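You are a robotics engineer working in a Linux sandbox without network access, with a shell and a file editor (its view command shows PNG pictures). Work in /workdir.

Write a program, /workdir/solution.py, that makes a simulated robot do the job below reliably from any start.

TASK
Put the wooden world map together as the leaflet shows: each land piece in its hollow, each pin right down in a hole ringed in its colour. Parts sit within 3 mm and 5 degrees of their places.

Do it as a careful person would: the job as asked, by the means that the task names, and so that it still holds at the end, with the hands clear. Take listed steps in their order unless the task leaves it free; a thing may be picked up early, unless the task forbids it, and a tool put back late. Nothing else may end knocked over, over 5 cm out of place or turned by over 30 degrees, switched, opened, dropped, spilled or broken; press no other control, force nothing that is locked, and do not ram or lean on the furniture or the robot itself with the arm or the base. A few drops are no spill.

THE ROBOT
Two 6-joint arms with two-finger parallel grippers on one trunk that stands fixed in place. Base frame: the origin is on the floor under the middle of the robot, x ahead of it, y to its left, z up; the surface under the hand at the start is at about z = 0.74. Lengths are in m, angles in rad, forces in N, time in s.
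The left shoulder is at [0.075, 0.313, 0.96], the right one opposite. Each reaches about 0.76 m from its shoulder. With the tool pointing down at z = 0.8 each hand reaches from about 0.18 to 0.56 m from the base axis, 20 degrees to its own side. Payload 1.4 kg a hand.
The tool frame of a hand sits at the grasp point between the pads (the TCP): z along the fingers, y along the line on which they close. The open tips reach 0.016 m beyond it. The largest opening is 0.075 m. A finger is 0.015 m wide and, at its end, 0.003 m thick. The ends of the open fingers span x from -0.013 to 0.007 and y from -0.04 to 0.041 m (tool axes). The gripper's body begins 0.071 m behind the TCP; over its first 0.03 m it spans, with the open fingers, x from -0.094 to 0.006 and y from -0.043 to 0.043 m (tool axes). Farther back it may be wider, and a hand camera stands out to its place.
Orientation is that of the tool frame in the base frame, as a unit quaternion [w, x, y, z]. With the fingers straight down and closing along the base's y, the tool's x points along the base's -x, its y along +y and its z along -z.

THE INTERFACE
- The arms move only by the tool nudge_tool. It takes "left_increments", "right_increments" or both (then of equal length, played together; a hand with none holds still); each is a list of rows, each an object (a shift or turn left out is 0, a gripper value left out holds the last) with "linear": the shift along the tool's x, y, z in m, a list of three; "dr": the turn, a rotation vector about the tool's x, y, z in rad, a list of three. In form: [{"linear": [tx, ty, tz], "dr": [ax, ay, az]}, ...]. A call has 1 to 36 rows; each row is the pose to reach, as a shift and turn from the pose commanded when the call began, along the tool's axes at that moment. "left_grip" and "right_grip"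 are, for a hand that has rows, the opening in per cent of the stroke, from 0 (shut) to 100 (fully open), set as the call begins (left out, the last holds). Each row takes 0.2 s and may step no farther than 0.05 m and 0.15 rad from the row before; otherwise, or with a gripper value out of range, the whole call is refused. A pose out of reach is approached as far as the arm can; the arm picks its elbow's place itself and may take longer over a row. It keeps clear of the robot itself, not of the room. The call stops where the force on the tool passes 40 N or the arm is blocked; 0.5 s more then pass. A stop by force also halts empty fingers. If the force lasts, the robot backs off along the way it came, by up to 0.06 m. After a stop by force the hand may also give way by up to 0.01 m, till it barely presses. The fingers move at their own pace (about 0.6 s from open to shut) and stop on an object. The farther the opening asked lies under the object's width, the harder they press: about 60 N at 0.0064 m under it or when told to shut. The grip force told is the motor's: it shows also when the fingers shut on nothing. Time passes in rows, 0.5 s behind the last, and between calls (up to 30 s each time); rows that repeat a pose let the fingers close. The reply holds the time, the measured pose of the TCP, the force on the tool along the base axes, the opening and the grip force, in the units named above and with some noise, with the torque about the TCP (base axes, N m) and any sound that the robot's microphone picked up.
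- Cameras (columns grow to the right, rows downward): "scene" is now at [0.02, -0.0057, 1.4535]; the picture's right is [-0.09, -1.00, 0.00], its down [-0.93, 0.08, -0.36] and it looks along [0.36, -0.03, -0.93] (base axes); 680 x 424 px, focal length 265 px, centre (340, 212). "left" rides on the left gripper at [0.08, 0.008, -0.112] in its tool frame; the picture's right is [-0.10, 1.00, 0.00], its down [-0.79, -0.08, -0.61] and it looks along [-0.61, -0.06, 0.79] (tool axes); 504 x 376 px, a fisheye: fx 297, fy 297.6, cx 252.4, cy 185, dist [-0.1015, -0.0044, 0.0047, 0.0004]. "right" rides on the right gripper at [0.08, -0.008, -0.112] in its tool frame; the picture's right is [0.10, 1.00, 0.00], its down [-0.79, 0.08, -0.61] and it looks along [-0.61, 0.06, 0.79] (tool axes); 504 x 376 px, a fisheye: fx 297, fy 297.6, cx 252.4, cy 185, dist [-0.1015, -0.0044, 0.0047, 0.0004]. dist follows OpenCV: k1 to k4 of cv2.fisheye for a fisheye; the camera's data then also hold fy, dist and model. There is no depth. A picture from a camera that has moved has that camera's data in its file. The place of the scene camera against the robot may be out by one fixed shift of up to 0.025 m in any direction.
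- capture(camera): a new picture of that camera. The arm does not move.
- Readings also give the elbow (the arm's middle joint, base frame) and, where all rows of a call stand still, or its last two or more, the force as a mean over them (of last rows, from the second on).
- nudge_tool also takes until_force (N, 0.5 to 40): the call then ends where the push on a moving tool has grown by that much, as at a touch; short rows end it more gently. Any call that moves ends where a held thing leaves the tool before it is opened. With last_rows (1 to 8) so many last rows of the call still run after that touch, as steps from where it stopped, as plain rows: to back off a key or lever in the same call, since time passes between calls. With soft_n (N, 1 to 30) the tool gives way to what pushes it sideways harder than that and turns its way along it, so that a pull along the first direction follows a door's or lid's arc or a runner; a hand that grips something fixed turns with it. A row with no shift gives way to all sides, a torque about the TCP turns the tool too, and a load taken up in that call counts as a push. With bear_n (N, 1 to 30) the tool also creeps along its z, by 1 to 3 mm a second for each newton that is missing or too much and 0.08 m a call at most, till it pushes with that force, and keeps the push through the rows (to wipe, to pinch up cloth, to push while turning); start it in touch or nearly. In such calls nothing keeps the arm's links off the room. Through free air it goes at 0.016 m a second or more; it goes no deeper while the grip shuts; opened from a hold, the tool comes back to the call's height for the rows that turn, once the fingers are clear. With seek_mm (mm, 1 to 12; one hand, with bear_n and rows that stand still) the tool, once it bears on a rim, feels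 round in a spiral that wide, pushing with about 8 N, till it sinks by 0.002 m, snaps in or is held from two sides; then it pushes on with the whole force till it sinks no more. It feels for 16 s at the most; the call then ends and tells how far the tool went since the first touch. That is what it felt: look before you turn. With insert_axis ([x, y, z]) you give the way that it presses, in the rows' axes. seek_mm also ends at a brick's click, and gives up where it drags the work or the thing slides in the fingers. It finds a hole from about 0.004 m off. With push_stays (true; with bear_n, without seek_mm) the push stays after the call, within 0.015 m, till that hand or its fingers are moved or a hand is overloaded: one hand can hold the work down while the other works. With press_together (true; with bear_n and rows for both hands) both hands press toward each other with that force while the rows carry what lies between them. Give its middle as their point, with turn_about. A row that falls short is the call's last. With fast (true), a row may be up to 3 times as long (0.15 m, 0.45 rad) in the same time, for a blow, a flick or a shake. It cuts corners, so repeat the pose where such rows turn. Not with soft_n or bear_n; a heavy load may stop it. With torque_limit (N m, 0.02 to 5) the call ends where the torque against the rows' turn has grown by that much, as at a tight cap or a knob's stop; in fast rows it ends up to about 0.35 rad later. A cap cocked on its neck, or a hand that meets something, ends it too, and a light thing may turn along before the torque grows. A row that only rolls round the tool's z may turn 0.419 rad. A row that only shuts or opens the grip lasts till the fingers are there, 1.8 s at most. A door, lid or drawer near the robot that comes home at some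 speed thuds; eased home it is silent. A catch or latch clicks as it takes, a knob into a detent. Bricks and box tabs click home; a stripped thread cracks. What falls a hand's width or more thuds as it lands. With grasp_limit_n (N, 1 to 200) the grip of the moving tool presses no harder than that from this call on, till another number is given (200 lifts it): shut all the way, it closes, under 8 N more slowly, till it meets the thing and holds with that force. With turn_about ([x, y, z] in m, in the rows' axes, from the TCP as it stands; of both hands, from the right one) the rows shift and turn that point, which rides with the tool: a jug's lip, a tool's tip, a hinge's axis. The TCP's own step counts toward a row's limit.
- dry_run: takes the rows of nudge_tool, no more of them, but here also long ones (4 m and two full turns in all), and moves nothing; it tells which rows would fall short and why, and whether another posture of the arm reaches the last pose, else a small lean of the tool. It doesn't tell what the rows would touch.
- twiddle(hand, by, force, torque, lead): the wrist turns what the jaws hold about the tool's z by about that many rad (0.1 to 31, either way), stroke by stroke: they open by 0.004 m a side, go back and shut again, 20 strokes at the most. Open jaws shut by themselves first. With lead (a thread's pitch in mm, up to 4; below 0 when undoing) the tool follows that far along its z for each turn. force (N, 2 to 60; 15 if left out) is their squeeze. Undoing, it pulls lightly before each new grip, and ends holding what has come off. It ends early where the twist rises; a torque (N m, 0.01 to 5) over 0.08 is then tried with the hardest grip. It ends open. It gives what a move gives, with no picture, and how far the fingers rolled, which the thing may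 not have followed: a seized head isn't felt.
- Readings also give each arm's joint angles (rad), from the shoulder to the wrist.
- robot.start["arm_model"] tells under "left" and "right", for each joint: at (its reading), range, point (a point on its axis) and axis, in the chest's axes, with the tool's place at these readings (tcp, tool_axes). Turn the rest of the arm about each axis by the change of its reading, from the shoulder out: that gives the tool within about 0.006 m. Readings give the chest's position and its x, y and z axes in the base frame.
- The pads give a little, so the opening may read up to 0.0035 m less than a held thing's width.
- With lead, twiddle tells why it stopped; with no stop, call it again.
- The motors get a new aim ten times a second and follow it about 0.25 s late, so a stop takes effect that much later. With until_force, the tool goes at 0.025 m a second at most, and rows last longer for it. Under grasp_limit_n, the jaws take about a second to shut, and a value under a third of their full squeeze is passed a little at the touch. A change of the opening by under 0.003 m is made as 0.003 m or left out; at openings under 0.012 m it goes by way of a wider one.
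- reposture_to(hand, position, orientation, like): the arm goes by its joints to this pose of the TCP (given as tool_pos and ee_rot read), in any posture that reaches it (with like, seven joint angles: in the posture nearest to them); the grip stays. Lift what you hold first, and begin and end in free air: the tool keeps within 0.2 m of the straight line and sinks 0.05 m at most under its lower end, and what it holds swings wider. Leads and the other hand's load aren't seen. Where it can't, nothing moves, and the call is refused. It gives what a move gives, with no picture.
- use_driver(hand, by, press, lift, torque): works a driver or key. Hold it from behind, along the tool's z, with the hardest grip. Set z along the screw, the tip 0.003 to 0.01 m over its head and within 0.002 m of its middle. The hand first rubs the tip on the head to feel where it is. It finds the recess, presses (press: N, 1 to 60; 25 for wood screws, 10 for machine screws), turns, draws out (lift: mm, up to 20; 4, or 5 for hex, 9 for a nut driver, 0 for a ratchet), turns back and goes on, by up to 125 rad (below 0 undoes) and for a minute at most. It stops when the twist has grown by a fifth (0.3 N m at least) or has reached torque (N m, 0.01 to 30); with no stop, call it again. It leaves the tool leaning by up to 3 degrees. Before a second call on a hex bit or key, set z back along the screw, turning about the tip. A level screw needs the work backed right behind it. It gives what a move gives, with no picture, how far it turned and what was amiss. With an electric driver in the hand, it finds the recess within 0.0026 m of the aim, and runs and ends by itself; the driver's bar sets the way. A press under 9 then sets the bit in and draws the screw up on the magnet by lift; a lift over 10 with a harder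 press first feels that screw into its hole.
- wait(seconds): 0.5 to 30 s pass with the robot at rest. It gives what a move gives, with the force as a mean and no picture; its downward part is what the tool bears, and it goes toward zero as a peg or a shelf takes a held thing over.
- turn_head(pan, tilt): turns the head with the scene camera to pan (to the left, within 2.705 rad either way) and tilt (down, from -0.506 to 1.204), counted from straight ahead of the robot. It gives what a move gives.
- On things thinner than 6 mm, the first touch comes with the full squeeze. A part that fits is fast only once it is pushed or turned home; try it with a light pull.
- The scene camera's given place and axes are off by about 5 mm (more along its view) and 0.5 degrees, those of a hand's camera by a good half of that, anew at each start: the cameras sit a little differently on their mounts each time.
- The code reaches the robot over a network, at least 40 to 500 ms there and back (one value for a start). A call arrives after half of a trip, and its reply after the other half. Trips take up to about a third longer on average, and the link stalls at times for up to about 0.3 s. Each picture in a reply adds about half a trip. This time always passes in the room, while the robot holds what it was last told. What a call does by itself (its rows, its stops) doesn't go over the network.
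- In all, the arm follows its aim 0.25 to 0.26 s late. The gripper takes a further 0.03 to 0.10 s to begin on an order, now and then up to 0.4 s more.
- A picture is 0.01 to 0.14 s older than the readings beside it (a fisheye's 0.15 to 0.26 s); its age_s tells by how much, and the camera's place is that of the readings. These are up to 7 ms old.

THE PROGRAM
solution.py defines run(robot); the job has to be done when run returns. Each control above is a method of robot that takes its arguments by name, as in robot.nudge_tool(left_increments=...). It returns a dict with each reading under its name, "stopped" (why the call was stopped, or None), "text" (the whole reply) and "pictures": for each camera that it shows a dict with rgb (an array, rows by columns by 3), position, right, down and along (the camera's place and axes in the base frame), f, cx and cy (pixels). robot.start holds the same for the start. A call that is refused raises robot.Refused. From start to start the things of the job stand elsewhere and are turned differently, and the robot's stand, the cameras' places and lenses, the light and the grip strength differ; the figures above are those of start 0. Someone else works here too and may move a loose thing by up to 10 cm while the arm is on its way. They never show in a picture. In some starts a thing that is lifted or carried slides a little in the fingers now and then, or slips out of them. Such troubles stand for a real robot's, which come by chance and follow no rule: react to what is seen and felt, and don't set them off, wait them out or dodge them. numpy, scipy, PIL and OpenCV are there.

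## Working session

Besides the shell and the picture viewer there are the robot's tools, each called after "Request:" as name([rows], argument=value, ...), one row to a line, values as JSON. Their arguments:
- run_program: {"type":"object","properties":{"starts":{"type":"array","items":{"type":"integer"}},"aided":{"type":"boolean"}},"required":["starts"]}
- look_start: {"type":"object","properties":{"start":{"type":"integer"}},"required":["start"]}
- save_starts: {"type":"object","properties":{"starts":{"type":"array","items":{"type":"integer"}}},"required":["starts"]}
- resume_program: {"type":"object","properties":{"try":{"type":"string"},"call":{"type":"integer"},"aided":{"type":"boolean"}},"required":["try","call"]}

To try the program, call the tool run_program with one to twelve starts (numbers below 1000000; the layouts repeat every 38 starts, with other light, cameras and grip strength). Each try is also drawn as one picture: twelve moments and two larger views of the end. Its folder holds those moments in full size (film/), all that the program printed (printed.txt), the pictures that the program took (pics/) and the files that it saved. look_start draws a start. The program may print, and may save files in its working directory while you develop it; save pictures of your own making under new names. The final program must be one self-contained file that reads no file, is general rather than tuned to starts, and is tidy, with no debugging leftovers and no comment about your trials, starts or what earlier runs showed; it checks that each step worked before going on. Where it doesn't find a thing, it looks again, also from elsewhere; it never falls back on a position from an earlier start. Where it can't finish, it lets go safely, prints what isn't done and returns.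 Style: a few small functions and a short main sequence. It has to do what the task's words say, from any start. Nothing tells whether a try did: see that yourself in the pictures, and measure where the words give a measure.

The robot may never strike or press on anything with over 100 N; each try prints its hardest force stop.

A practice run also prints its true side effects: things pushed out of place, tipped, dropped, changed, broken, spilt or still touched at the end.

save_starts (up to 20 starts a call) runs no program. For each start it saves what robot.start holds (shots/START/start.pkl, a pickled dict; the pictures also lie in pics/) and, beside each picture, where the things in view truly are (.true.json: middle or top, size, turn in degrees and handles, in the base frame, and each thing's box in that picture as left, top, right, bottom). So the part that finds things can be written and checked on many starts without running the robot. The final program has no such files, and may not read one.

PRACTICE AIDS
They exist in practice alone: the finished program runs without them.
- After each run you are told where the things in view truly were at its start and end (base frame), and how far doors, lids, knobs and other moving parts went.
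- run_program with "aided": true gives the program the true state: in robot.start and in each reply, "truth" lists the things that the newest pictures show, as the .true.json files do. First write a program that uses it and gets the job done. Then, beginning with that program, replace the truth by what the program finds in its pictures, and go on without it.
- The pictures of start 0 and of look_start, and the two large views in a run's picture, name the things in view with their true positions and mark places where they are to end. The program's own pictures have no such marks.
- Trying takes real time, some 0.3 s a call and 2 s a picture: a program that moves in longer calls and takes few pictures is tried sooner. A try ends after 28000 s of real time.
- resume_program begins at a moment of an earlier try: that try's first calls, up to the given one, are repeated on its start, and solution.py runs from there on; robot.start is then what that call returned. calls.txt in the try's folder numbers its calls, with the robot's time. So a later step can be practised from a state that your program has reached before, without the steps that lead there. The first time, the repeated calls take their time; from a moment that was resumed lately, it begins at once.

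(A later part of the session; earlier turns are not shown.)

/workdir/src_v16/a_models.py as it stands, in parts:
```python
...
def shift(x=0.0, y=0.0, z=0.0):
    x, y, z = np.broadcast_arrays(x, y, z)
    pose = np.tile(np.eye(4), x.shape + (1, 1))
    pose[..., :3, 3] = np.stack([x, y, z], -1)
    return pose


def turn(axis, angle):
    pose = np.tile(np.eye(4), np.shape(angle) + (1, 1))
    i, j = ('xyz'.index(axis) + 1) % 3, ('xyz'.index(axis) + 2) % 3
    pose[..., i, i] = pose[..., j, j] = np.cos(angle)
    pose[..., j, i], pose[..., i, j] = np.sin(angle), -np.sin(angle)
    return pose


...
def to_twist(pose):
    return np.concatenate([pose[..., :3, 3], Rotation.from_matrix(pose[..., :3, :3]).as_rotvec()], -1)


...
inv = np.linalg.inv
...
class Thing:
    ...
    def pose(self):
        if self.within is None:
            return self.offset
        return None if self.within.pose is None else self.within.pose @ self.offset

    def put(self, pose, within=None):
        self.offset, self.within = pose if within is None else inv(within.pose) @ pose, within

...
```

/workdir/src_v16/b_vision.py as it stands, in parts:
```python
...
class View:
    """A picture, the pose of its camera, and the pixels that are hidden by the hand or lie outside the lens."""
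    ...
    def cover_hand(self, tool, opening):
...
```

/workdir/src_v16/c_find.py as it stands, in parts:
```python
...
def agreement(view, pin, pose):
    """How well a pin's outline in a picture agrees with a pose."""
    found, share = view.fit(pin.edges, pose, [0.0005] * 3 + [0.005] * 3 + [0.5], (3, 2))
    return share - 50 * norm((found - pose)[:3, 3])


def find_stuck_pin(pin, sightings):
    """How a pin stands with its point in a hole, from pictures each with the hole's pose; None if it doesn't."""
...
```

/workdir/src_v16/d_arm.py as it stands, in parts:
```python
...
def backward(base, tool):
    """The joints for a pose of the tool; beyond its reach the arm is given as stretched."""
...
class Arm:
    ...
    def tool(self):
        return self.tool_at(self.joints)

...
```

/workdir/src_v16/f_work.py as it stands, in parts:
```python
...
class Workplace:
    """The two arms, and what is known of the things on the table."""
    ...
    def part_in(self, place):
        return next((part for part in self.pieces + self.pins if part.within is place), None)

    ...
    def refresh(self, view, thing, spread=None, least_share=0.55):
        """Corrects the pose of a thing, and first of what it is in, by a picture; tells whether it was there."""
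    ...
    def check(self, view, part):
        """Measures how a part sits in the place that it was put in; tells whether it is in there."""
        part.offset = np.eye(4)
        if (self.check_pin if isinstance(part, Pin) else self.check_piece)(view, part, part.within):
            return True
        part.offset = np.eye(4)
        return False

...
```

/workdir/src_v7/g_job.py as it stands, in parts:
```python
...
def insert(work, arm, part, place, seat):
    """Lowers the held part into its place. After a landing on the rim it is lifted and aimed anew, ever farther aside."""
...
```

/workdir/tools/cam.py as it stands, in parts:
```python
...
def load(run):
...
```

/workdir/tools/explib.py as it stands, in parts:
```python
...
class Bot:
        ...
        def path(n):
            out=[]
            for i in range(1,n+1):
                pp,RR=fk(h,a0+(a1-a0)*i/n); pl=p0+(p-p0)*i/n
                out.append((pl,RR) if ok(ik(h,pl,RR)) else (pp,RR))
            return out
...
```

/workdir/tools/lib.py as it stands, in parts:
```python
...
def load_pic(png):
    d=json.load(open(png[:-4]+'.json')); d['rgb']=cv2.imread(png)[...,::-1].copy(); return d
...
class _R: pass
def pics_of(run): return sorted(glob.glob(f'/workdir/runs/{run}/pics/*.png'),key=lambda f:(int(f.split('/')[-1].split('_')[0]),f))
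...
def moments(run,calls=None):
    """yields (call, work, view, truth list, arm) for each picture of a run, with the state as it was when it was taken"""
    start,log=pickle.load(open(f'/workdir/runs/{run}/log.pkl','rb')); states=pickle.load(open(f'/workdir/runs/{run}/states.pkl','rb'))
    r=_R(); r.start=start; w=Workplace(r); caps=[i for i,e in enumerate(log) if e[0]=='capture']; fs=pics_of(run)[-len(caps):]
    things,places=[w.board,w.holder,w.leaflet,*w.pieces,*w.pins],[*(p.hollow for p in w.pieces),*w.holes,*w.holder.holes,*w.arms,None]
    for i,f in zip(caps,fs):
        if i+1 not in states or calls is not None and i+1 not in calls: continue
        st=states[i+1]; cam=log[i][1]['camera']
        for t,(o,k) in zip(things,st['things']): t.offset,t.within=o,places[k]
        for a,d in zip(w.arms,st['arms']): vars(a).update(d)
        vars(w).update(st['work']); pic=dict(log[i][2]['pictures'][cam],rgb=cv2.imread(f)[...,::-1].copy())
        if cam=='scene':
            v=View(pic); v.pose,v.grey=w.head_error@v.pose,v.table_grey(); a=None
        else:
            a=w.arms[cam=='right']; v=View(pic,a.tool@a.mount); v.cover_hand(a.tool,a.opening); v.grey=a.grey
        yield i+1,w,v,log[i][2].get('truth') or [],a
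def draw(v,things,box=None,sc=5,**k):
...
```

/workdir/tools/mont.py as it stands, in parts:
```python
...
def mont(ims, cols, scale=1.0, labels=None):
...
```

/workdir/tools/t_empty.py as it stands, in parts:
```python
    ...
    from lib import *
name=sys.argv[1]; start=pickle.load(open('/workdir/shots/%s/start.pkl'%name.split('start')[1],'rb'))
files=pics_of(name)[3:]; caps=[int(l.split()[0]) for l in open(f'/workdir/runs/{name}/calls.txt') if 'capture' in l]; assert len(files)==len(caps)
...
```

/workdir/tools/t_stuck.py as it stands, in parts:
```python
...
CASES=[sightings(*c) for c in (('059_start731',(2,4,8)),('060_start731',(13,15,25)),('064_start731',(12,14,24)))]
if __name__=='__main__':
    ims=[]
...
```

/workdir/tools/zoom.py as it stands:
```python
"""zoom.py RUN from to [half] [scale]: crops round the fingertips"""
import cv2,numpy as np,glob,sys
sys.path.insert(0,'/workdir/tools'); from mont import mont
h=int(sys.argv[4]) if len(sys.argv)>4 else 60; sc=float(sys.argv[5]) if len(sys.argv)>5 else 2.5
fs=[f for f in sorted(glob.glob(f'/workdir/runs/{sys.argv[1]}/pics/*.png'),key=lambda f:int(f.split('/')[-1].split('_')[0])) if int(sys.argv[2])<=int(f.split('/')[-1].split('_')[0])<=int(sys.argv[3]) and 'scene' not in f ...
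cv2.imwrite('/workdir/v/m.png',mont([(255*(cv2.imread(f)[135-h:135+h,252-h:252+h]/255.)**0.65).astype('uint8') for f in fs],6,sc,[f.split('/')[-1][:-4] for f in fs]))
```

View /workdir/v/m1.png

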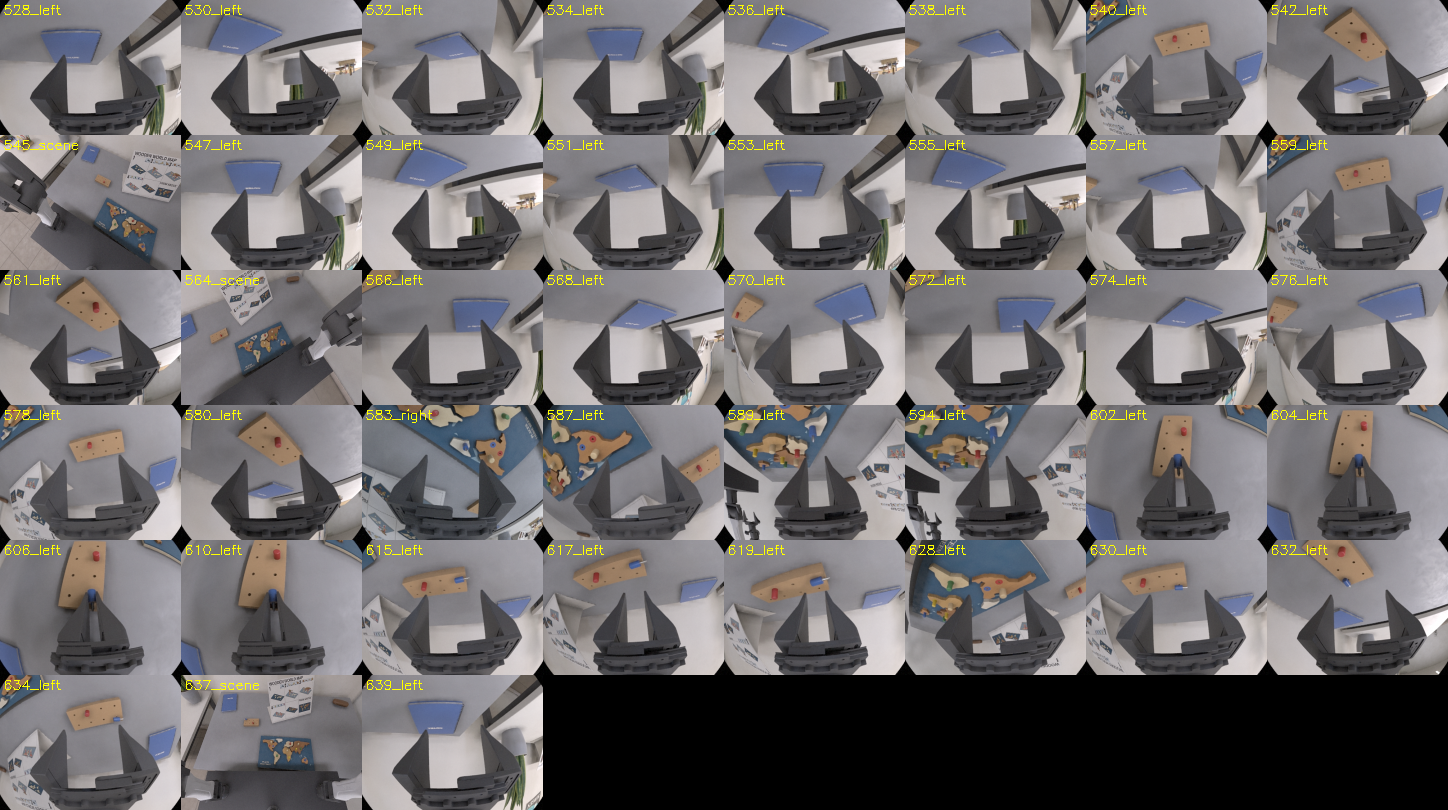

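```bash
cd /workdir && sed -n 652,700p solution.py; sed -n 758,871p solution.py
```

```text
def gap_below(part, pose, heights):
    """How far a part with this pose would float above the ground."""
    cloud = apply(pose, part.cloud)
    ground = heights[map_cells(cloud)]
    return cloud[:, 2].min() - np.median(ground) if isinstance(part, Pin) else np.percentile(cloud[:, 2] - ground, 6)


def find_loose(view, part, point, grounds, hide):
    """The pose of a part that lies near a point, on any of the given height maps; None if it isn't to be seen.

    Where it seems to float or to be sunk, the camera's height is off by that much, and both are put right.
    """
    is_pin, best = isinstance(part, Pin), (0.65, None, None)
    around = grounds[0][map_cells(point + at_height(filled(rectangle(-0.11, 0.11, 0.11), 0.01), 0))]
    for level in [TABLE] + [TABLE + BOARD_TOP + 0.003] * bool((around > TABLE + 0.015).any()):
        tilt, loose = (0.008, 0.003) if level == TABLE else (0.15, 0.008)
        spread = [loose, 0.005, 0.005, 0.2, 0.005, 0.005, 0.3] if is_pin else [0.006, 0.006, loose, tilt, tilt, 0.1]
        for score, pose in view.matches(part, point[:2], 0.14 if is_pin else 0.11, level, 6, hide):
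            if score < 0.3:
                break
            pose, share = view.fit(part.edges, pose, spread, (8, 6, 4, 3, 2, 2))
            gap = min((gap_below(part, pose, heights) for heights in grounds), key=abs)
            if share > best[0] + 0.1 * (level > TABLE and best[1] is not None) and abs(gap) < 0.011:
                best = share, shift(z=-gap) @ pose, shift(z=-gap) @ view.pose
    if best[1] is None:
        return None
    _, pose, view.pose = best
    pose = right_way_round(view, pose) if is_pin else pose
    return beside_things(pose, grounds[1]) if is_pin and pose is not None else pose


def beside_things(pose, heights):
    """The nearest pose of a lying pin at which its head doesn't reach into what it lies against."""
    poses = shift(*np.vstack([far * circle(16)[0] for far in np.arange(0, 0.006, 0.0005)]).T) @ pose
    core = cylinder(0.003, 0.003, HEAD_LENGTH - 0.003)
    return poses[np.argmax(clearance(heights, poses, (core, 0)) > 0)]


def right_way_round(view, pose):
    """The pose of a lying pin with its shaft at the end where it shows; None if the picture doesn't tell."""
    ends = [pose, pose @ shift(z=HEAD_LENGTH) @ turn('x', np.pi)]
    streaks = [view.streak(end) for end in ends]
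    return ends[np.argmax(streaks)] if np.max(streaks) > 2 * np.min(streaks) + 0.015 else None


# ---------------------------------------------------------------- the arms

JOINT_LOW = np.array([-2.4, -1.2, 0.36, -1.5, -1.5, -2.03])
JOINT_HIGH = np.array([2.4, 2.0, 3.0, 1.51, 1.5, 2.03])

    def tool_at(self, joints):
        return forward(self.base, joints + joint_error(joints, self.slack))

    def joints_for(self, tool):
        true = backward(self.base, tool)
        return true - joint_error(true - joint_error(true, self.slack), self.slack)

    @property
    def tool(self):
        return self.tool_at(self.joints)

    pose = tool

    def rows(self, path):
        """As many of a list of joint aims as go into one call, as its rows."""
        twists = to_twist(inv(forward(self.base, self.aim)) @ forward(self.base, path[:36]))
        twists = itertools.takewhile(lambda twist: norm(twist[3:]) < 2.5, twists)
        return [dict(linear=twist[:3].tolist(), dr=twist[3:].tolist()) for twist in twists]

    def play(self, path, opening=None):
        """Runs through a list of joint aims, one to a row, as far as they are in reach."""
        grip = {} if opening is None else {self.name + '_grip': float(np.clip(100 * opening / STROKE, 0, 100))}
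        path = within_limits(path)
        while len(path):
            rows = self.rows(path)
            try:
                reply = self.robot.nudge_tool(**{self.name + '_increments': rows}, **grip)
            except self.robot.Refused as refusal:
                raise Setback('a move of the %s arm was refused: %s' % (self.name, refusal))
            self.take(reply)
            short = re.search(r'out of reach.*?row (\d+)', reply['text'])
            self.aim, path = (path[int(short[1]) - 1], []) if short else (path[len(rows) - 1], path[len(rows):])
            self.adrift |= bool(short or reply['stopped'])
            if reply['stopped']:
                self.aim = self.joints
                raise Setback('the %s arm stopped: %s' % (self.name, reply['stopped']))

    def can_play(self, path):
        reply = self.robot.dry_run(**{self.name + '_increments': self.rows(within_limits(path))})
        return 'every row is in reach' in reply['text']

    def settle(self):
        """Makes the pose that the arm has its aim, so that the robot's command and this record of it agree again."""
        self.aim, self.adrift = self.joints, False
        with contextlib.suppress(self.robot.Refused):
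            self.take(self.robot.reposture_to(hand=self.name, **self.readings))

    def between(self, start, goal, step):
        """Joint aims from start to goal that move the tool by no more than a step each."""
        poses = forward(self.base, np.linspace(start, goal, 21))
        twists = to_twist(inv(poses[:-1]) @ poses[1:])
        count = int(20 * max(norm(twists[:, :3]).max() / step, norm(twists[:, 3:]).max() / 0.13)) + 1
        return np.linspace(start, goal, count + 1)[1:]

    def go(self, goals, step, opening=None):
        path = [self.aim]
        for goal in goals:
            path += [*self.between(path[-1], goal, step), goal]
        self.play(path[1:], opening)

    def follow(self, corners, step, opening=None):
        """Goes through free air, where the arm must end near its aim; if it doesn't, it starts afresh from there."""
        self.go(corners, step, opening)
        off = norm(to_twist(inv(self.tool) @ self.tool_at(within_limits(corners)[-1])) * [1, 1, 1, 0.35, 0.35, 0.35])
        if self.adrift or off > 0.011:
            self.settle()
            self.go(corners[-2 if off > 0.04 else -1:], step, opening)

    def reach(self, tool, within):
        """Moves straight to a pose and corrects for the soft joints until the readings are near enough."""
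        goal = self.joints_for(tool)
        self.go([goal], 0.012)
        for _ in range(3):
            if norm((self.tool[:3, 3] - tool[:3, 3]) * [1, 1, 0.7]) > within:
                self.play([goal + np.clip(self.aim - goal + 0.7 * (goal - self.joints), -0.025, 0.025)] * 2)

    def rise(self, height, aside=(0, 0)):
        low = min(height / 2, LOW_LIFT)
        way = np.array([[0, 0, 0], [0, 0, 0.4 * low], [0, 0, low], [*aside, low], [*aside, height]])
        self.follow(self.joints_for(shift(*way.T) @ self.tool), 0.01)

    def touch_down(self, tool):
        """Goes down past a pose, step by step, until the hand sinks no more; then eases off."""
        for depth in (0.004, 0.009, 0.014, 0.019):
            height = self.tool[2, 3]
            self.go([self.joints_for(shift(z=-depth) @ tool)], 0.007)
            if height - self.tool[2, 3] < 0.002:
                break
        self.play([self.joints] * 2)

    def lead(self, point, forces):
        """How far each soft joint has to be aimed beyond its place to exert each of the forces at a point."""
        nudges = self.tool_at(self.joints + 1e-4 * np.eye(6)) @ inv(self.tool)
        levers = (apply(nudges, point[None])[:, 0] - point) / 1e-4
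        beyond = np.array(forces) @ levers.T / STIFFNESS
        return beyond * LONGEST_LEAD / max(norm(beyond @ levers).max(), LONGEST_LEAD)

    def push(self, point, way, forces):
        """Moves down a short way, exerts the forces in turn as far as the arm's reach allows, and eases off again."""
        down, leads = self.joints_for(shift(z=-way) @ self.tool), self.lead(point, forces)
        steps = [0.008, 0.012] + [0.03] * len(forces)
        for share in (1, 0.85, 0.7, 0.55, 0.4):
            corners = [self.aim, down, *down + share * leads, down + leads[-1] / 6]
            path = np.vstack([self.between(*leg) for leg in zip(corners, corners[1:], steps)])
            if self.can_play(path):
                break
        with contextlib.suppress(Setback):
            self.play(path)
            self.go([self.joints], 0.006)

    def grip(self, opening):
        self.play([self.aim] * 4, opening)
```

```bash
cd /workdir && python tools/zoom.py 070_start779 587 634 65 1.9 && sed -n 893,1106p solution.py
```

```text
LEANS = (0.0, 0.15, 0.3, 0.45, 0.6, 0.75, 0.87, -0.2, -0.4)
SIDE_LOOK = (0.45, 0.6, 0.75)
EASY_ROOM = np.array([0.25, 0.25, 0.45, 0.25, 0.25, 0.25])


def hand_cloud(opening, spare=0.012):
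    """Points on the hand in the tool frame and others a little beside its bulk, each with the gap to keep under it."""
    outline = np.array([[0.007, -0.08], [0.007, TIP], [-PAD_HALF, TIP - 0.001], [-0.094, -0.077]])
    plate = np.vstack([along(outline, 0.007, 0, False)[0], outline])
    thickness = np.interp(-plate[:, 1], [-TIP, 0.011, 0.035, 0.06], [0.003, 0.0075, 0.0175, 0.021])
    parts = [np.column_stack([plate[:, 0], side * (opening / 2 + out * thickness), plate[:, 1]])
             for side in (1, -1) for out in (0, 1)]
    parts.append(np.mgrid[-0.102:0.011:0.028, -0.045:0.046:0.03, -0.1:-0.07:0.028].reshape(3, -1).T)
    parts.append(np.mgrid[0.068:0.1:0.015, -0.022:0.023:0.022, -0.13:-0.097:0.016].reshape(3, -1).T)
    parts += [at_height(0.04 * circle(8)[0] - [0.044, 0], z) for z in (-0.13, -0.18, -0.24)]
    points = np.vstack(parts)
    flanks = points[(points[:, 2] < -0.035) & (abs(points[:, 1]) > opening / 2 + 0.005)]
    points = np.vstack([points, flanks + spare * np.sign(flanks) * [0, 1, 0]])
    return points, 0.035 * np.maximum(norm(points[:, ::2] - [0, TIP]) - 0.01, 0)


def height_map(things):
    heights = np.full(MAP_SHAPE, TABLE, np.float32)
    for thing in things:
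        points = apply(thing.pose, thing.cloud)
        np.maximum.at(heights, map_cells(points), points[:, 2])
    return cv2.dilate(heights, np.ones((3, 3)))


def map_cells(points):
    cells = np.clip(((points[..., :2] - MAP_CORNER) / MAP_CELL + 0.5).astype(int), 0, np.array(MAP_SHAPE) - 1)
    return cells[..., 0], cells[..., 1]


def gaps_under(heights, tools, cloud):
    """How far each point of a cloud is above what is under it. The robot's base plate overhangs the table."""
    points = apply(tools, cloud[0])
    x, y, z = points[..., 0], abs(points[..., 1]), points[..., 2]
    at_plate = (x < BASE_PLATE[2, 0]) & (y < BASE_PLATE[2, 1]) & (z > PLATE_UNDERSIDE)
    at_foot = (x - ARM_FOOT[0]) ** 2 + (y - ARM_FOOT[1]) ** 2 < 0.08 ** 2
    robot = np.where(at_foot, ARM_FOOT[2] + 0.06, at_plate * (PLATE_TOP + 0.04))
    return z - cloud[1] - np.maximum(heights[map_cells(points)], robot)


def clearance(heights, tools, cloud):
    return gaps_under(heights, tools, cloud).min(-1)


def slant(tools):
    return np.arccos(np.clip(-tools[..., 2, 2], -1, 1))


def posture_cost(arm, tools, spare=0.04):
    """Small for easy postures, infinite for those that leave a joint less than the given angle to spare."""
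    joints = arm.joints_for(tools)
    room = np.minimum(joints - JOINT_LOW, JOINT_HIGH - joints)
    cost = slant(tools) + abs(joints) @ [0, 0, 0, 0, 0.2, 0.1] + 2 * np.maximum(EASY_ROOM - room, 0).sum(-1)
    return np.where(room.min(-1) > spare, cost, np.inf)


def hold_from_above(point, lean, bite):
    """The tool's pose with its pads centred on a point of a part's top and reaching down past it by the bite."""
    attitude = pointing_down(0, lean)
    pad = filled(np.array([[PAD_HALF, TIP], [-PAD_HALF, TIP], [-0.025, -0.004], [PAD_HALF, -0.004]]), 0.001)
    pad = apply(attitude, np.insert(pad, 1, 0, axis=1))
    top = pad[:, 2].min() + bite
    return shift(*(point - [*pad[pad[:, 2] < top, :2].mean(0), top])) @ attitude


def pinches(outline):
    """For each direction, where the outline has two facing sides to take it by: place, direction, width and cost."""
    border, middle = along(outline, 0.0005, 0)[0], filled(outline).mean(0)
    for direction in np.radians(np.arange(0, 360, 6)):
        axes = turn('z', direction)[:2, :2]
        x, y = ((border - middle) @ axes).T
        found = []
        for offset in np.arange(-0.016, 0.0161, 0.002):
            strips = [y[abs(x - offset - s) < 0.003] for s in (-0.0055, 0, 0.0055)]
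            if all(len(strip) for strip in strips):
                high, low = np.array([[strip.max(), strip.min()] for strip in strips]).T
                slopes = np.array([high[2] - high[0], low[2] - low[0]]) / 0.011
                cost = abs(slopes).max() + 0.5 * abs(slopes[0] - slopes[1]) + 15 * abs(offset)
                cost += 50 * (np.ptp(high) + np.ptp(low))
                found.append((cost, high.max() - low.min(), offset, (high.max() + low.min()) / 2))
        cost, width, *place = min([entry for entry in found if entry[1] < 0.062], default=(np.inf, 0))
        if cost < 1.4:
            yield middle + axes @ place, direction, width, cost


def ways_to_hold_pin():
    """From above, from the side at various angles to its axis, and end to end while it lies."""
    top, lying = np.array([0, 0, HEAD_LENGTH]), shift(z=(HEAD_LENGTH - SHAFT_LENGTH) / 2) @ turn('y', np.pi / 2)
    yield from ((hold_from_above(top, lean, 0.011), 2 * HEAD_RADIUS, 0.0) for lean in LEANS if lean < 0.7)
    for angle in np.radians(np.outer((1, -1), (40, 45, 50, 60, 75, 90, 105, 120, 130))).ravel():
        bite = (0.0046 - PAD_HALF * abs(np.cos(angle))) / abs(np.sin(angle))
        yield shift(z=0.0085) @ pointing_down(0, angle) @ shift(z=bite - TIP), 2 * HEAD_RADIUS, 0.2
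    for way, aside, lean in itertools.product((1, -1), (0.003, 0, -0.003, -0.005, -0.007, -0.009), LEANS):
        hold = turn('z', way * np.pi / 2) @ hold_from_above(np.array([aside, 0, HEAD_RADIUS]), lean, 0.0106)
        yield lying @ hold, HEAD_LENGTH + SHAFT_LENGTH, 2 + 100 * abs(aside)


def ways_to_hold_piece(piece):
    """By its knob if it has one, else by two of its sides."""
    if piece.knob is None:
        top, bite, pinched = piece.thick, 0.007, pinches(piece.outline)
    else:
        top, bite = piece.thick + KNOB_HEIGHT, 0.013
        pinched = [(piece.knob, direction, 2 * KNOB_RADIUS, 0.0) for direction in np.radians(np.arange(0, 360, 10))]
    holds = [hold_from_above(np.array([0, 0, top]), lean, bite) for lean in LEANS]
    for (place, direction, width, cost), hold in itertools.product(pinched, holds):
        yield shift(*place) @ turn('z', direction) @ hold, width, cost


def ways_to_press():
    """With a corner of the shut fingertips on a pin's head; best leaning back, to push away from the base."""
    top = np.array([0, 0, HEAD_LENGTH])
    return [(hold_from_above(top, lean, 0.0006), 0.0, 0.15 * (lean > 0)) for lean in LEANS if lean]


def columns(holds):
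    """The tool's poses in the part's frame, the widths between the pads, and what speaks against each."""
    return [np.array(column) for column in zip(*holds)]


def alike_poses(part, pose):
    """The poses that are as good as the given one: a pin may be turned about its axis."""
    if not isinstance(part, Pin):
        return pose[None]
    if pose[2, 2] > 0.7:
        return pose @ turn('z', np.radians(np.arange(0, 360, 10)))
    return pose @ turn('z', np.arctan2(pose[2, 1], pose[2, 0]) + np.array([0, np.pi]))


def open_width(width):
    return np.minimum(width + 0.013, STROKE)


def grasp_costs(arm, heights, part, pose, holds, leeway=0.0):
    """For each hold, the cheapest tool pose at a place that is in reach and clear, shut or open, and its cost."""
    tools = alike_poses(part, pose) @ holds[0][:, None]
    costs = np.maximum(*(posture_cost(arm, shift(z=z) @ tools, 0.04 - 14 * leeway) for z in (0, HOVER)))
    openings = np.ceil(open_width(holds[1]) / 0.002) * 0.002
    for opening in np.unique(openings):
        hands = hand_cloud(opening, 0), hand_cloud(opening - open_width(0), 0), hand_cloud(opening)
        for hand, penalty in zip(hands, (np.inf, np.inf, 0.6)):
            chosen = np.isfinite(costs) & (openings == opening)[:, None]
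            costs[chosen] += np.where(clearance(heights, tools[chosen], hand) > -leeway, 0, penalty)
    best = np.arange(len(costs)), costs.argmin(1)
    return tools[best], costs[best]


def first_leg(arms, heights, part, holds, goal, stops=list, leeway=0.0):
    """Plans the part's way to its goal, if need be by way of stops where it is put down and taken anew.

    Gives the arm, the tool's pose for the grasp, the width held and the place to go to. The hold chosen counts as a
    little worse from then on, so that a second try differs from the first.
    """
    widths, own = (np.tile(column, len(arms)) for column in holds[1:])

    def costs_at(pose):
        return map(np.concatenate, zip(*(grasp_costs(arm, heights, part, pose, holds, leeway) for arm in arms)))

    (tools, start), (last_tools, end) = costs_at(part.pose), costs_at(goal.pose)
    places, costs, onward = [goal], (end + 15 * np.maximum(slant(last_tools) - 0.65, 0))[None], np.zeros(1)
    if (start + own + costs).min() > 1.8 and np.isfinite(start).any():
        places += stops()
        costs = np.array([costs[0], *(list(costs_at(place.pose))[1] for place in places[1:])])
        onward = np.append(0, np.full(len(costs) - 1, np.inf))
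        for _ in range(4):
            onward[1:] = 1.2 + (costs[1:] + own + (costs + onward[:, None]).min(0)).min(1)
    total = start + own + costs + onward[:, None]
    if np.isfinite(total).any():
        stop, k = np.unravel_index(total.argmin(), total.shape)
        holds[2][k % len(holds[2])] += 0.5
        return arms[k * len(arms) // len(own)], tools[k], widths[k], places[stop]
    if leeway:
        raise Setback('no way to take the %s to its place' % part.name)
    return first_leg(arms, heights, part, holds, goal, stops, 0.002)


def way_out(arm, heights, height, cloud):
    """How far a load has to be drawn aside before it can rise by that height: out from under the base plate."""
    for reach in np.arange(0, 0.12, 0.01):
        asides = reach * circle(16)[0]
        ways = shift(*np.moveaxis(np.linspace(0, 1.2, 13)[:, None, None] * asides, -1, 0), LOW_LIFT) @ arm.tool
        ways = np.concatenate([ways, shift(z=height - LOW_LIFT) @ ways[8:]])
        gaps = np.where(np.isfinite(posture_cost(arm, ways, 0)), clearance(heights, ways, cloud), -1).min(0)
        if gaps.max() > 0:
            return asides[gaps.argmax()]
    return np.zeros(2)


def free_path(arm, heights, goal, cloud, margin):
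    """Joint poses that lead to the goal, raised and drawn in only as far as obstacles ask for it."""
    ends = np.array([arm.tool_at(arm.aim), goal])
    avoidable = gaps_under(heights, ends, cloud).min(0) > -0.02
    cloud = [column[avoidable] for column in cloud]
    inward = arm.base[:2, 3] - ends[:, :2, 3]
    inward /= norm(inward)[:, None]
    wanted = min(margin, *clearance(heights, ends, cloud)) - 0.002
    best = -np.inf, None
    for rise, draw in sorted(itertools.product((0, 0.015, 0.03, 0.06, 0.1, 0.16), (0, 0.05, 0.1, 0.16, -0.06)),
                             key=lambda way: way[0] + 1.5 * abs(way[1])):
        lift = np.maximum(ends[:, 2, 3].min() + rise - ends[:, 2, 3], 0)
        corners = np.clip(arm.joints_for(shift(*(draw * inward).T, lift) @ ends), JOINT_LOW, JOINT_HIGH)
        corners = [arm.aim, *corners, arm.joints_for(goal)]
        path = np.vstack([arm.between(a, b, 0.008) for a, b in zip(corners, corners[1:])])
        gap = clearance(heights, arm.tool_at(path), cloud).min()
        if gap > best[0]:
            best = gap, corners[1:]
        if gap > wanted:
            break
    return best[1] if best[0] > min(wanted, 0) else None
```

View /workdir/v/m.png

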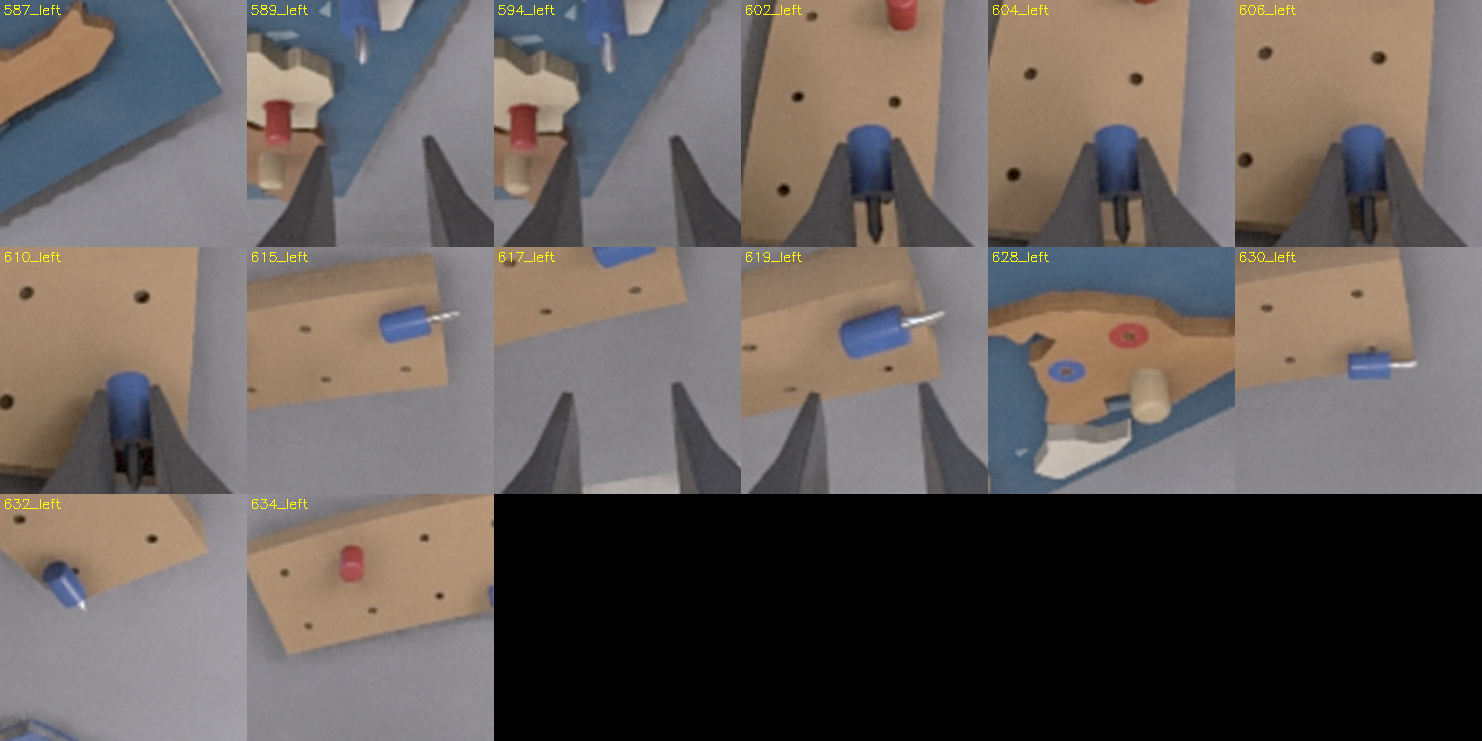

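```bash
cd /workdir && (OMP_NUM_THREADS=1 timeout 200 python tools/t_again.py 070_start788 9999 > v/rep/788.txt 2>&1 &) ; idx(){ ls runs/$1/pics/*.png | sed 's#.*/##; s#_.*##' | awk -v a=$2 -v b=$3 '$1+0>=a && $1+0<=b' | sort -n | uniq | tr '\n' ' '; }; cat > tools/zoom2.py <<'EOF'
import cv2,numpy as np,glob,sys
sys.path.insert(0,'/workdir/tools'); from mont import mont
h=70
fs=[f for f in sorted(glob.glob(f'/workdir/runs/{sys.argv[1]}/pics/*.png'),key=lambda f:int(f.split('/')[-1].split('_')[0])) if int(sys.argv[2])<=int(f.split('/')[-1].split('_')[0])<=int(sys.argv[3]) and 'scene' not in f]
cv2.imwrite(sys.argv[4],mont([(255*(cv2.imread(f)[120-h:120+h,252-h:252+h]/255.)**0.65).astype('uint8') for f in fs],13,0.85,[f.split('/')[-1][:5] for f in fs]))
EOF
python tools/zoom2.py 070_start791 543 910 v/m1.png; python tools/zoom2.py 070_start788 540 775 v/m2.png; sleep 30; grep "SETBACK\|END at" v/rep/788.txt
```

```text
   [51 p069 t0] SETBACK the Greenland is no longer where it was
END at 453 left
```

View /workdir/v/m1.png

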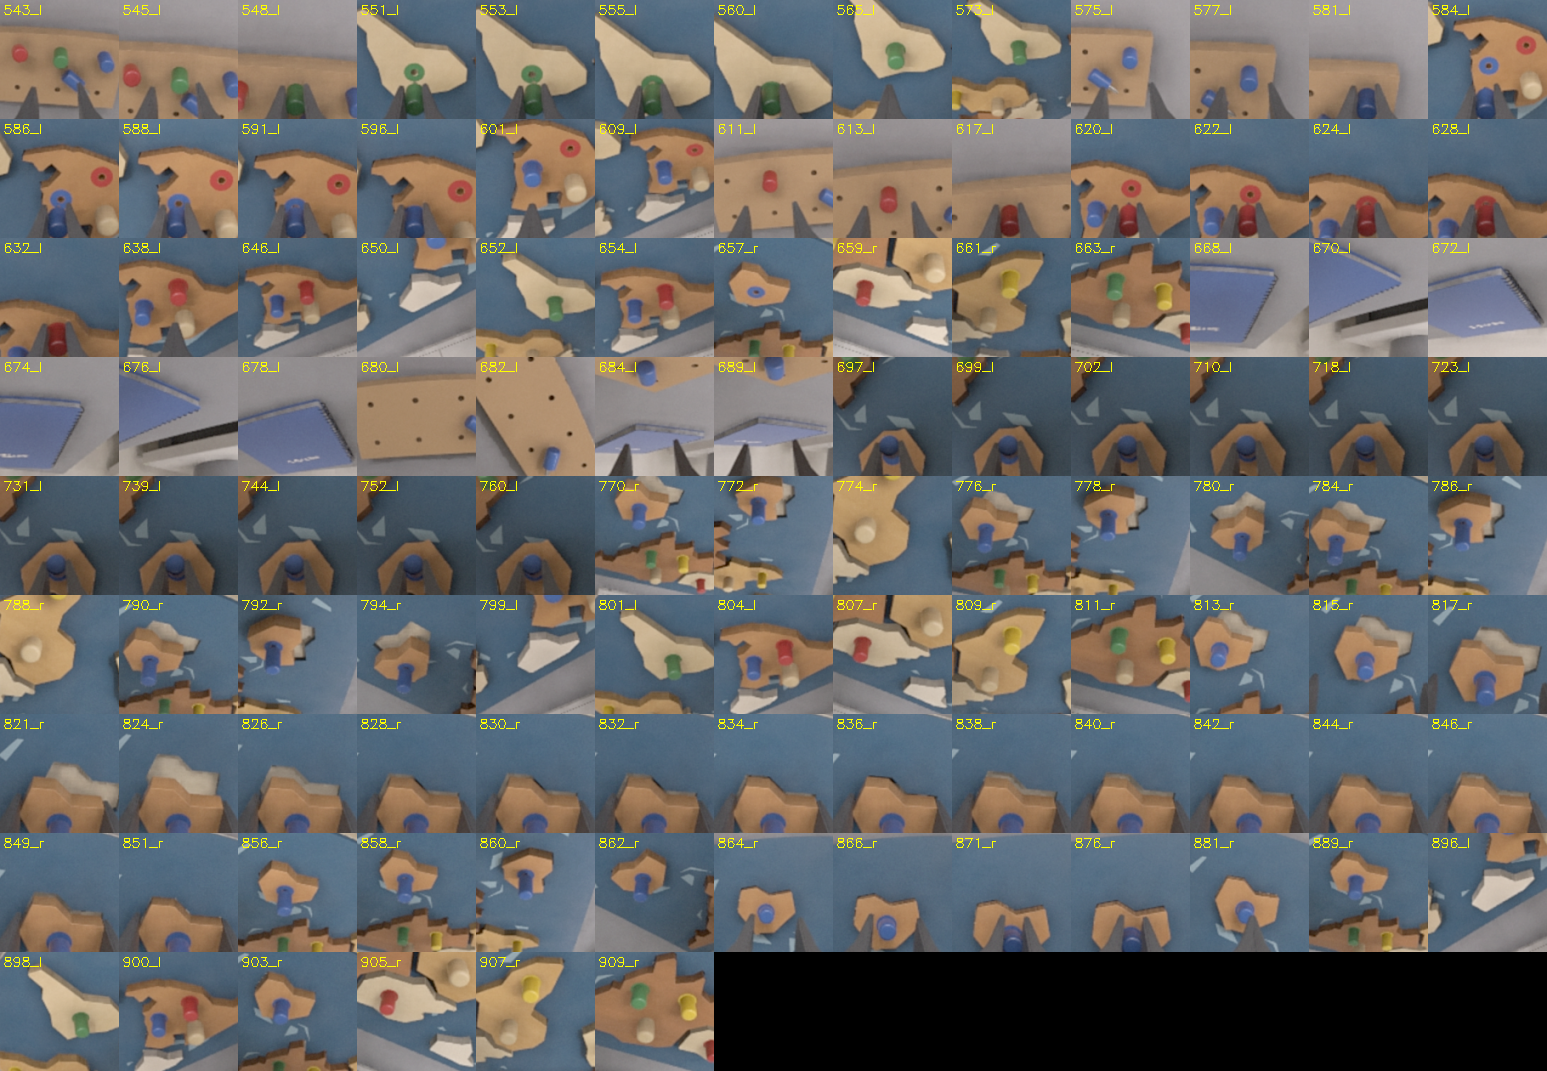

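View /workdir/v/m2.png

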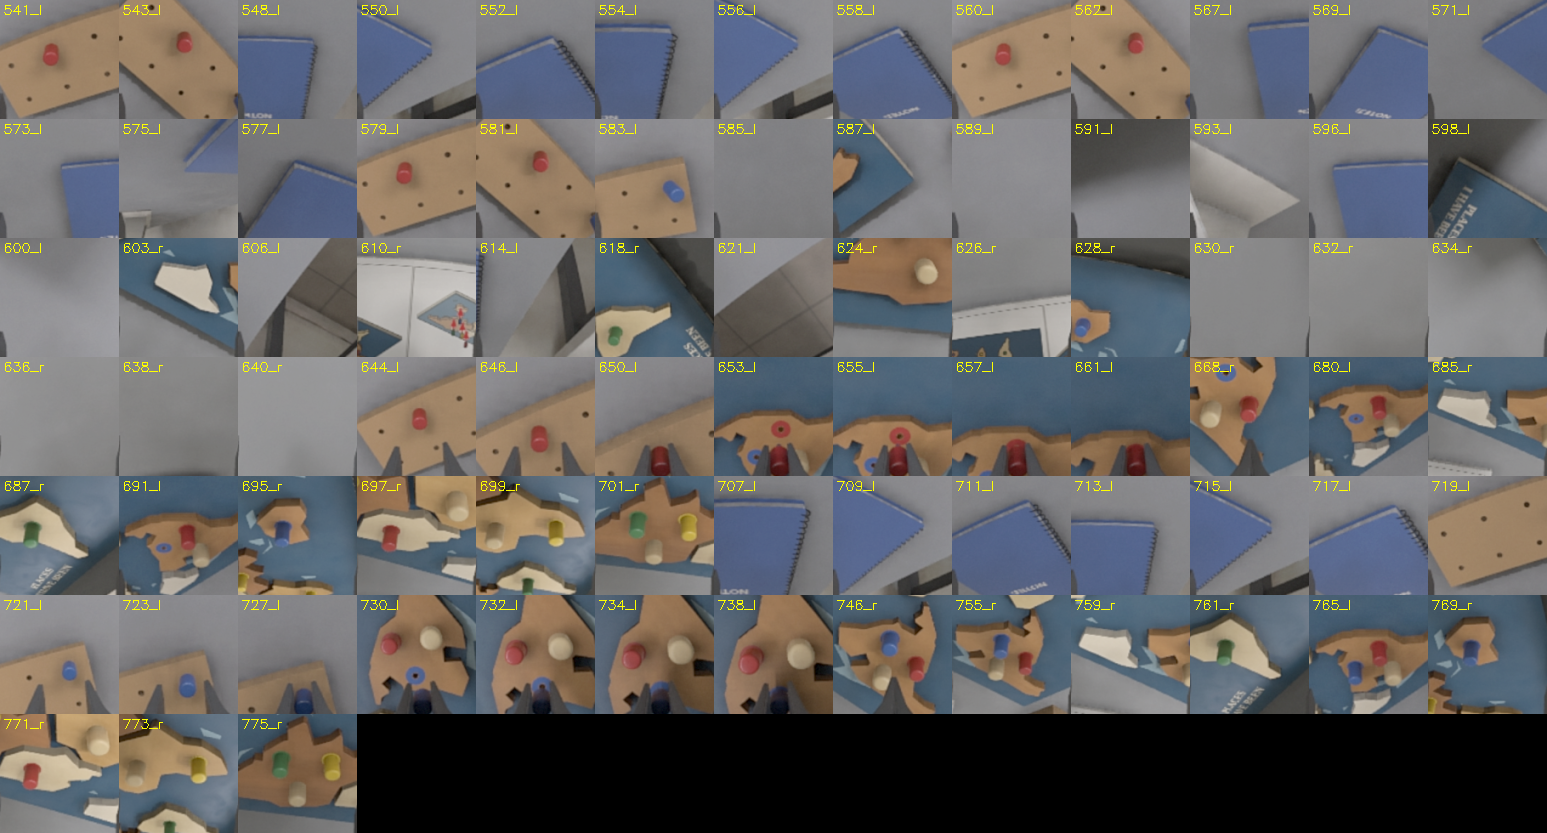

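```bash
cd /workdir && cat tools/x_stuck2.py; grep -n "RESUME" -A14 tools/shim.py | head -40; tail -12 v/rep/788.txt | cut -c1-150; sed -n 450,466p runs/070_start788/calls.txt | tr '\n' ';'; grep -n "last_hole" src/*.py
cat > tools/t_788.py <<'EOF'
import sys,re; sys.path.insert(0,'/workdir/tools')
import lib
from lib import *
lib.note=lambda *a:None
def setup(run):
    start=pickle.load(open('/workdir/shots/%s/start.pkl'%run[-3:],'rb')); S=pickle.load(open(f'/workdir/runs/{run}/states.pkl','rb')); st=S[max(k for k in S if k<457)]
    r=lib._R(); r.start=start; w=Workplace(r)
    things,places=[w.board,w.holder,w.leaflet,*w.pieces,*w.pins],[*(p.hollow for p in w.pieces),*w.holes,*w.holder.holes,*w.arms,None]
    for t,(o,k) in zip(things,st['things']): t.offset,t.within=o,places[k]
    for a,d in zip(w.arms,st['arms']): vars(a).update(d)
    def view(k):
        f=[f for f in pics_of(run) if '/%d_'%k in f][0]
        a=w.arms['right' in f]; pic=load_pic(f); a.joints=backward(a.base,View(pic).pose@inv(a.mount0))
        v=View(pic,a.tool@a.mount); v.cover_hand(a.tool,0.075); v.grey=a.grey; return v
    return w,view
if __name__=='__main__':
  ims=[]
  for run,sets in (('070_start788',[(518,521,523),(541,543,583)]),('070_start779',[(540,542,559),(630,632,634)])):
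    w,view=setup(run); p=[p for p in w.pins if p.colour=='blue' and p.within in w.holder.holes][0]; hole=p.within
    for ks in sets:
        p.put(None); S=[]
        for k in ks:
            v=view(k)
            if w.refresh(v,hole): S.append((v,hole.pose))
        height, roll, pitch = np.mgrid[0:0.013:0.002, -0.8:0.81:0.08, -0.8:0.81:0.08].reshape(3, -1); ok=np.hypot(roll,pitch)<110*height+0.01
        offs=(turn('x', roll) @ turn('y', pitch) @ shift(z=height))[ok]
        sc=np.array([np.mean([agreement(v,p,po@o) for v,po in S]) for o in offs]); top=np.argsort(-sc)[:3]
        print(run,ks,len(S),[(round(float(sc[i]),2),*(round(float(x[ok][i]),3) for x in (height,roll,pitch))) for i in top])
        o=find_stuck_pin(p,S); print('   found',None if o is None else to_twist(o)*1000)
        if ks[0]==518: ims+=[draw(v,[(p,po@offs[top[0]])],35,5) for v,po in S]
  cv2.imwrite('/workdir/v/m.png',np.hstack(ims))
  v=view(615); w.refresh(v,w.holder)
  for h in w.holder.holes:
    if w.part_in(h) is None:
        p.put(h.pose,h); ok=w.check(v,p); print(ok,np.degrees(np.arccos(p.pose[2,2])).round(),end='; '); p.put(None)
EOF
python tools/t_788.py
```

```text
_restore = restore
def restore(w, state):
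    _restore(w, state)
    pin = [p for p in w.pins if p.colour == 'blue' and p.within is None][0]
    pin.last_hole = [h for h in w.holes if h.within.name == 'Australia'][0]
    pin.put(pin.last_hole.pose @ shift(z=0.002), pin.last_hole)
_bring2 = bring
def bring(work, part, goal):
    _bring2(work, part, goal)
    raise _Stop()
11:        if RESUME: s.start = dict(robot.start, pictures={c: dict(p, rgb=np.zeros((376, 504, 3), np.uint8)) for c, p in RESUME['cameras'].items()})
12-    def __getattr__(s, name):
13-        def call(**k):
14-            if len(s.log) >= MAX_CALLS or s.setbacks >= MAX_SETBACKS: raise _Stop()
15-            try: out = getattr(s.r, name)(**k)
16-            except s.Refused as e:
17-                s.log.append((name, dict(k), str(e))); print('REFUSED', name, e); raise
18-            rec = dict(out); rec['text'] = rec.get('text', '')[:3000 * (name != 'capture')]; rec['pictures'] = {c: {a: b for a, b in p.items() if a != 'rgb'} for c, p in out.get('pictures', {}).items()}
19-            s.log.append((name, _pickle.loads(_pickle.dumps(k)), rec)); s.npic += len(rec['pictures'])
20-            if 'left_tool_pos' in out: s.last = out
21-            if out.get('truth'): s.truth = out['truth']
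22-            if out.get('stopped'): print('   [%d] STOPPED' % len(s.log), out['stopped'])
23-            for line in out.get('text', '').splitlines():
24-                if 'sound' in line or 'heard' in line: print('   [%d] SOUND' % len(s.log), line)
25-            if name == 'capture' and WORK: s.states[len(s.log)] = snapshot(WORK[0])
--
42:    if not RESUME: return _get_bearings(work)
43:    restore(work, RESUME); return True
44-def bring(work, part, goal):
45-    REC.states[len(REC.log)] = snapshot(work); note('BRING', part.name, goal.name, 'cpu %.0f' % _time.process_time())
46-    return _bring(work, part, goal)
47-def note(*a):
48-    REC.setbacks += a[0] == 'SETBACK'
49-    print('   [%d p%d t%.0f]' % (len(REC.log), REC.npic - 1, REC.last['time_s']), *a)
50-def ft(arm): return np.array(REC.last[arm.name + '_ft_force'])
51-def truth(part):
52-    T = REC.truth if isinstance(REC.truth, list) else [t for v in REC.truth.values() for t in v]
53-    key = part.name.lower().replace(' pin', ' map pin')
54-    T = [t for t in T if t['name'].startswith(key)]
55-    if not T or part.pose is None: return ''
56-    t = min(T, key=lambda t: norm(np.array(t['centre']) - part.pose[:3, 3]))
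57-    return 'T%s %s t%s' % (t['centre'][:2], t['foot_top_z'], t['tilt'])
   [443 p497 t0]   refresh green pin 0.30 [ 0.06 -0.18  8.    0.76  0.24  0.01] LOW
   [443 p497 t0] CHECK green pin proud 0.0 
   [443 p497 t0] plan blue pin left to hole in North America [ 0.36 -0.03] cost 0.06 hold 0 lean 0.01 leeway 0.0
   [447 p502 t0]   refresh pin holder 1.00 [ 0.17 -0.58  0.33 -4.1  -6.51  2.22] 
   [447 p502 t0]   refresh blue pin 1.00 [ 0.16 -0.05  0.    0.17  0.95  0.  ] 
   [447 p502 t0] at [ 0.  0. -0. -0.  0.  0.] 
   [449 p504 t0]   refresh pin holder 1.00 [-0.69 -0.12 -0.56  0.84  1.12 -0.83] 
   [449 p504 t0]   refresh blue pin 1.00 [ 0.05  0.11 -0.07 -0.12  0.66 -0.06] 
   [449 p504 t0] at [ 0.  0. -0. -0.  0.  0.] 
   [449 p504 t0] width 12.0 10.4
   [453 p508 t0]   refresh pin holder 0.95 [ 0.63  0.23 -0.22  2.36 -0.95  2.5 ] 
END at 453 left
450 1218.1 s nudge_tool;451 1219.5 s nudge_tool;452 1221.7 s nudge_tool;453 1222.2 s capture;454 1226.0 s nudge_tool;455 1229.3 s nudge_tool;456 1230.7 s reposture_to;457 1232.2 s nudge_tool;458 1238.4 s nudge_tool;459 1246.3 s nudge_tool;460 1246.8 s capture;461 1255.0 s nudge_tool;462 1261.8 s nudge_tool;463 1262.4 s capture;464 1267.1 s nudge_tool;465 1267.6 s capture;466 1274.0 s nudge_tool;src/a_models.py:266:        self.colour, self.tints, self.last_hole = colour, [PIN_TINTS[colour]], None
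src/f_work.py:301:        hole = pin.last_hole
src/g_job.py:163:    pin.last_hole, near = hole, hole.depth + 0.005
070_start788 (518, 521, 523) 3 [(0.98, 0.006, 0.0, 0.32), (0.96, 0.004, 0.0, 0.32), (0.95, 0.004, 0.0, 0.4)]
   found [  1.89   0.     5.7    0.   320.     0.  ]
070_start788 (541, 543, 583) 3 [(0.98, 0.006, 0.0, 0.32), (0.98, 0.004, 0.08, 0.4), (0.97, 0.008, -0.08, 0.24)]
   found [  1.89   0.     5.7    0.   320.     0.  ]
070_start779 (540, 542, 559) 3 [(0.26, 0.012, -0.24, 0.0), (0.25, 0.012, -0.64, 0.16), (0.24, 0.01, -0.72, 0.24)]
   found None
070_start779 (630, 632, 634) 3 [(0.16, 0.002, 0.08, 0.0), (0.16, 0.004, -0.08, 0.0), (0.16, 0.002, 0.08, 0.08)]
   found None
False 1.0; False 1.0; False 1.0; False 1.0; False 1.0; False 1.0; True 23.0; 
```

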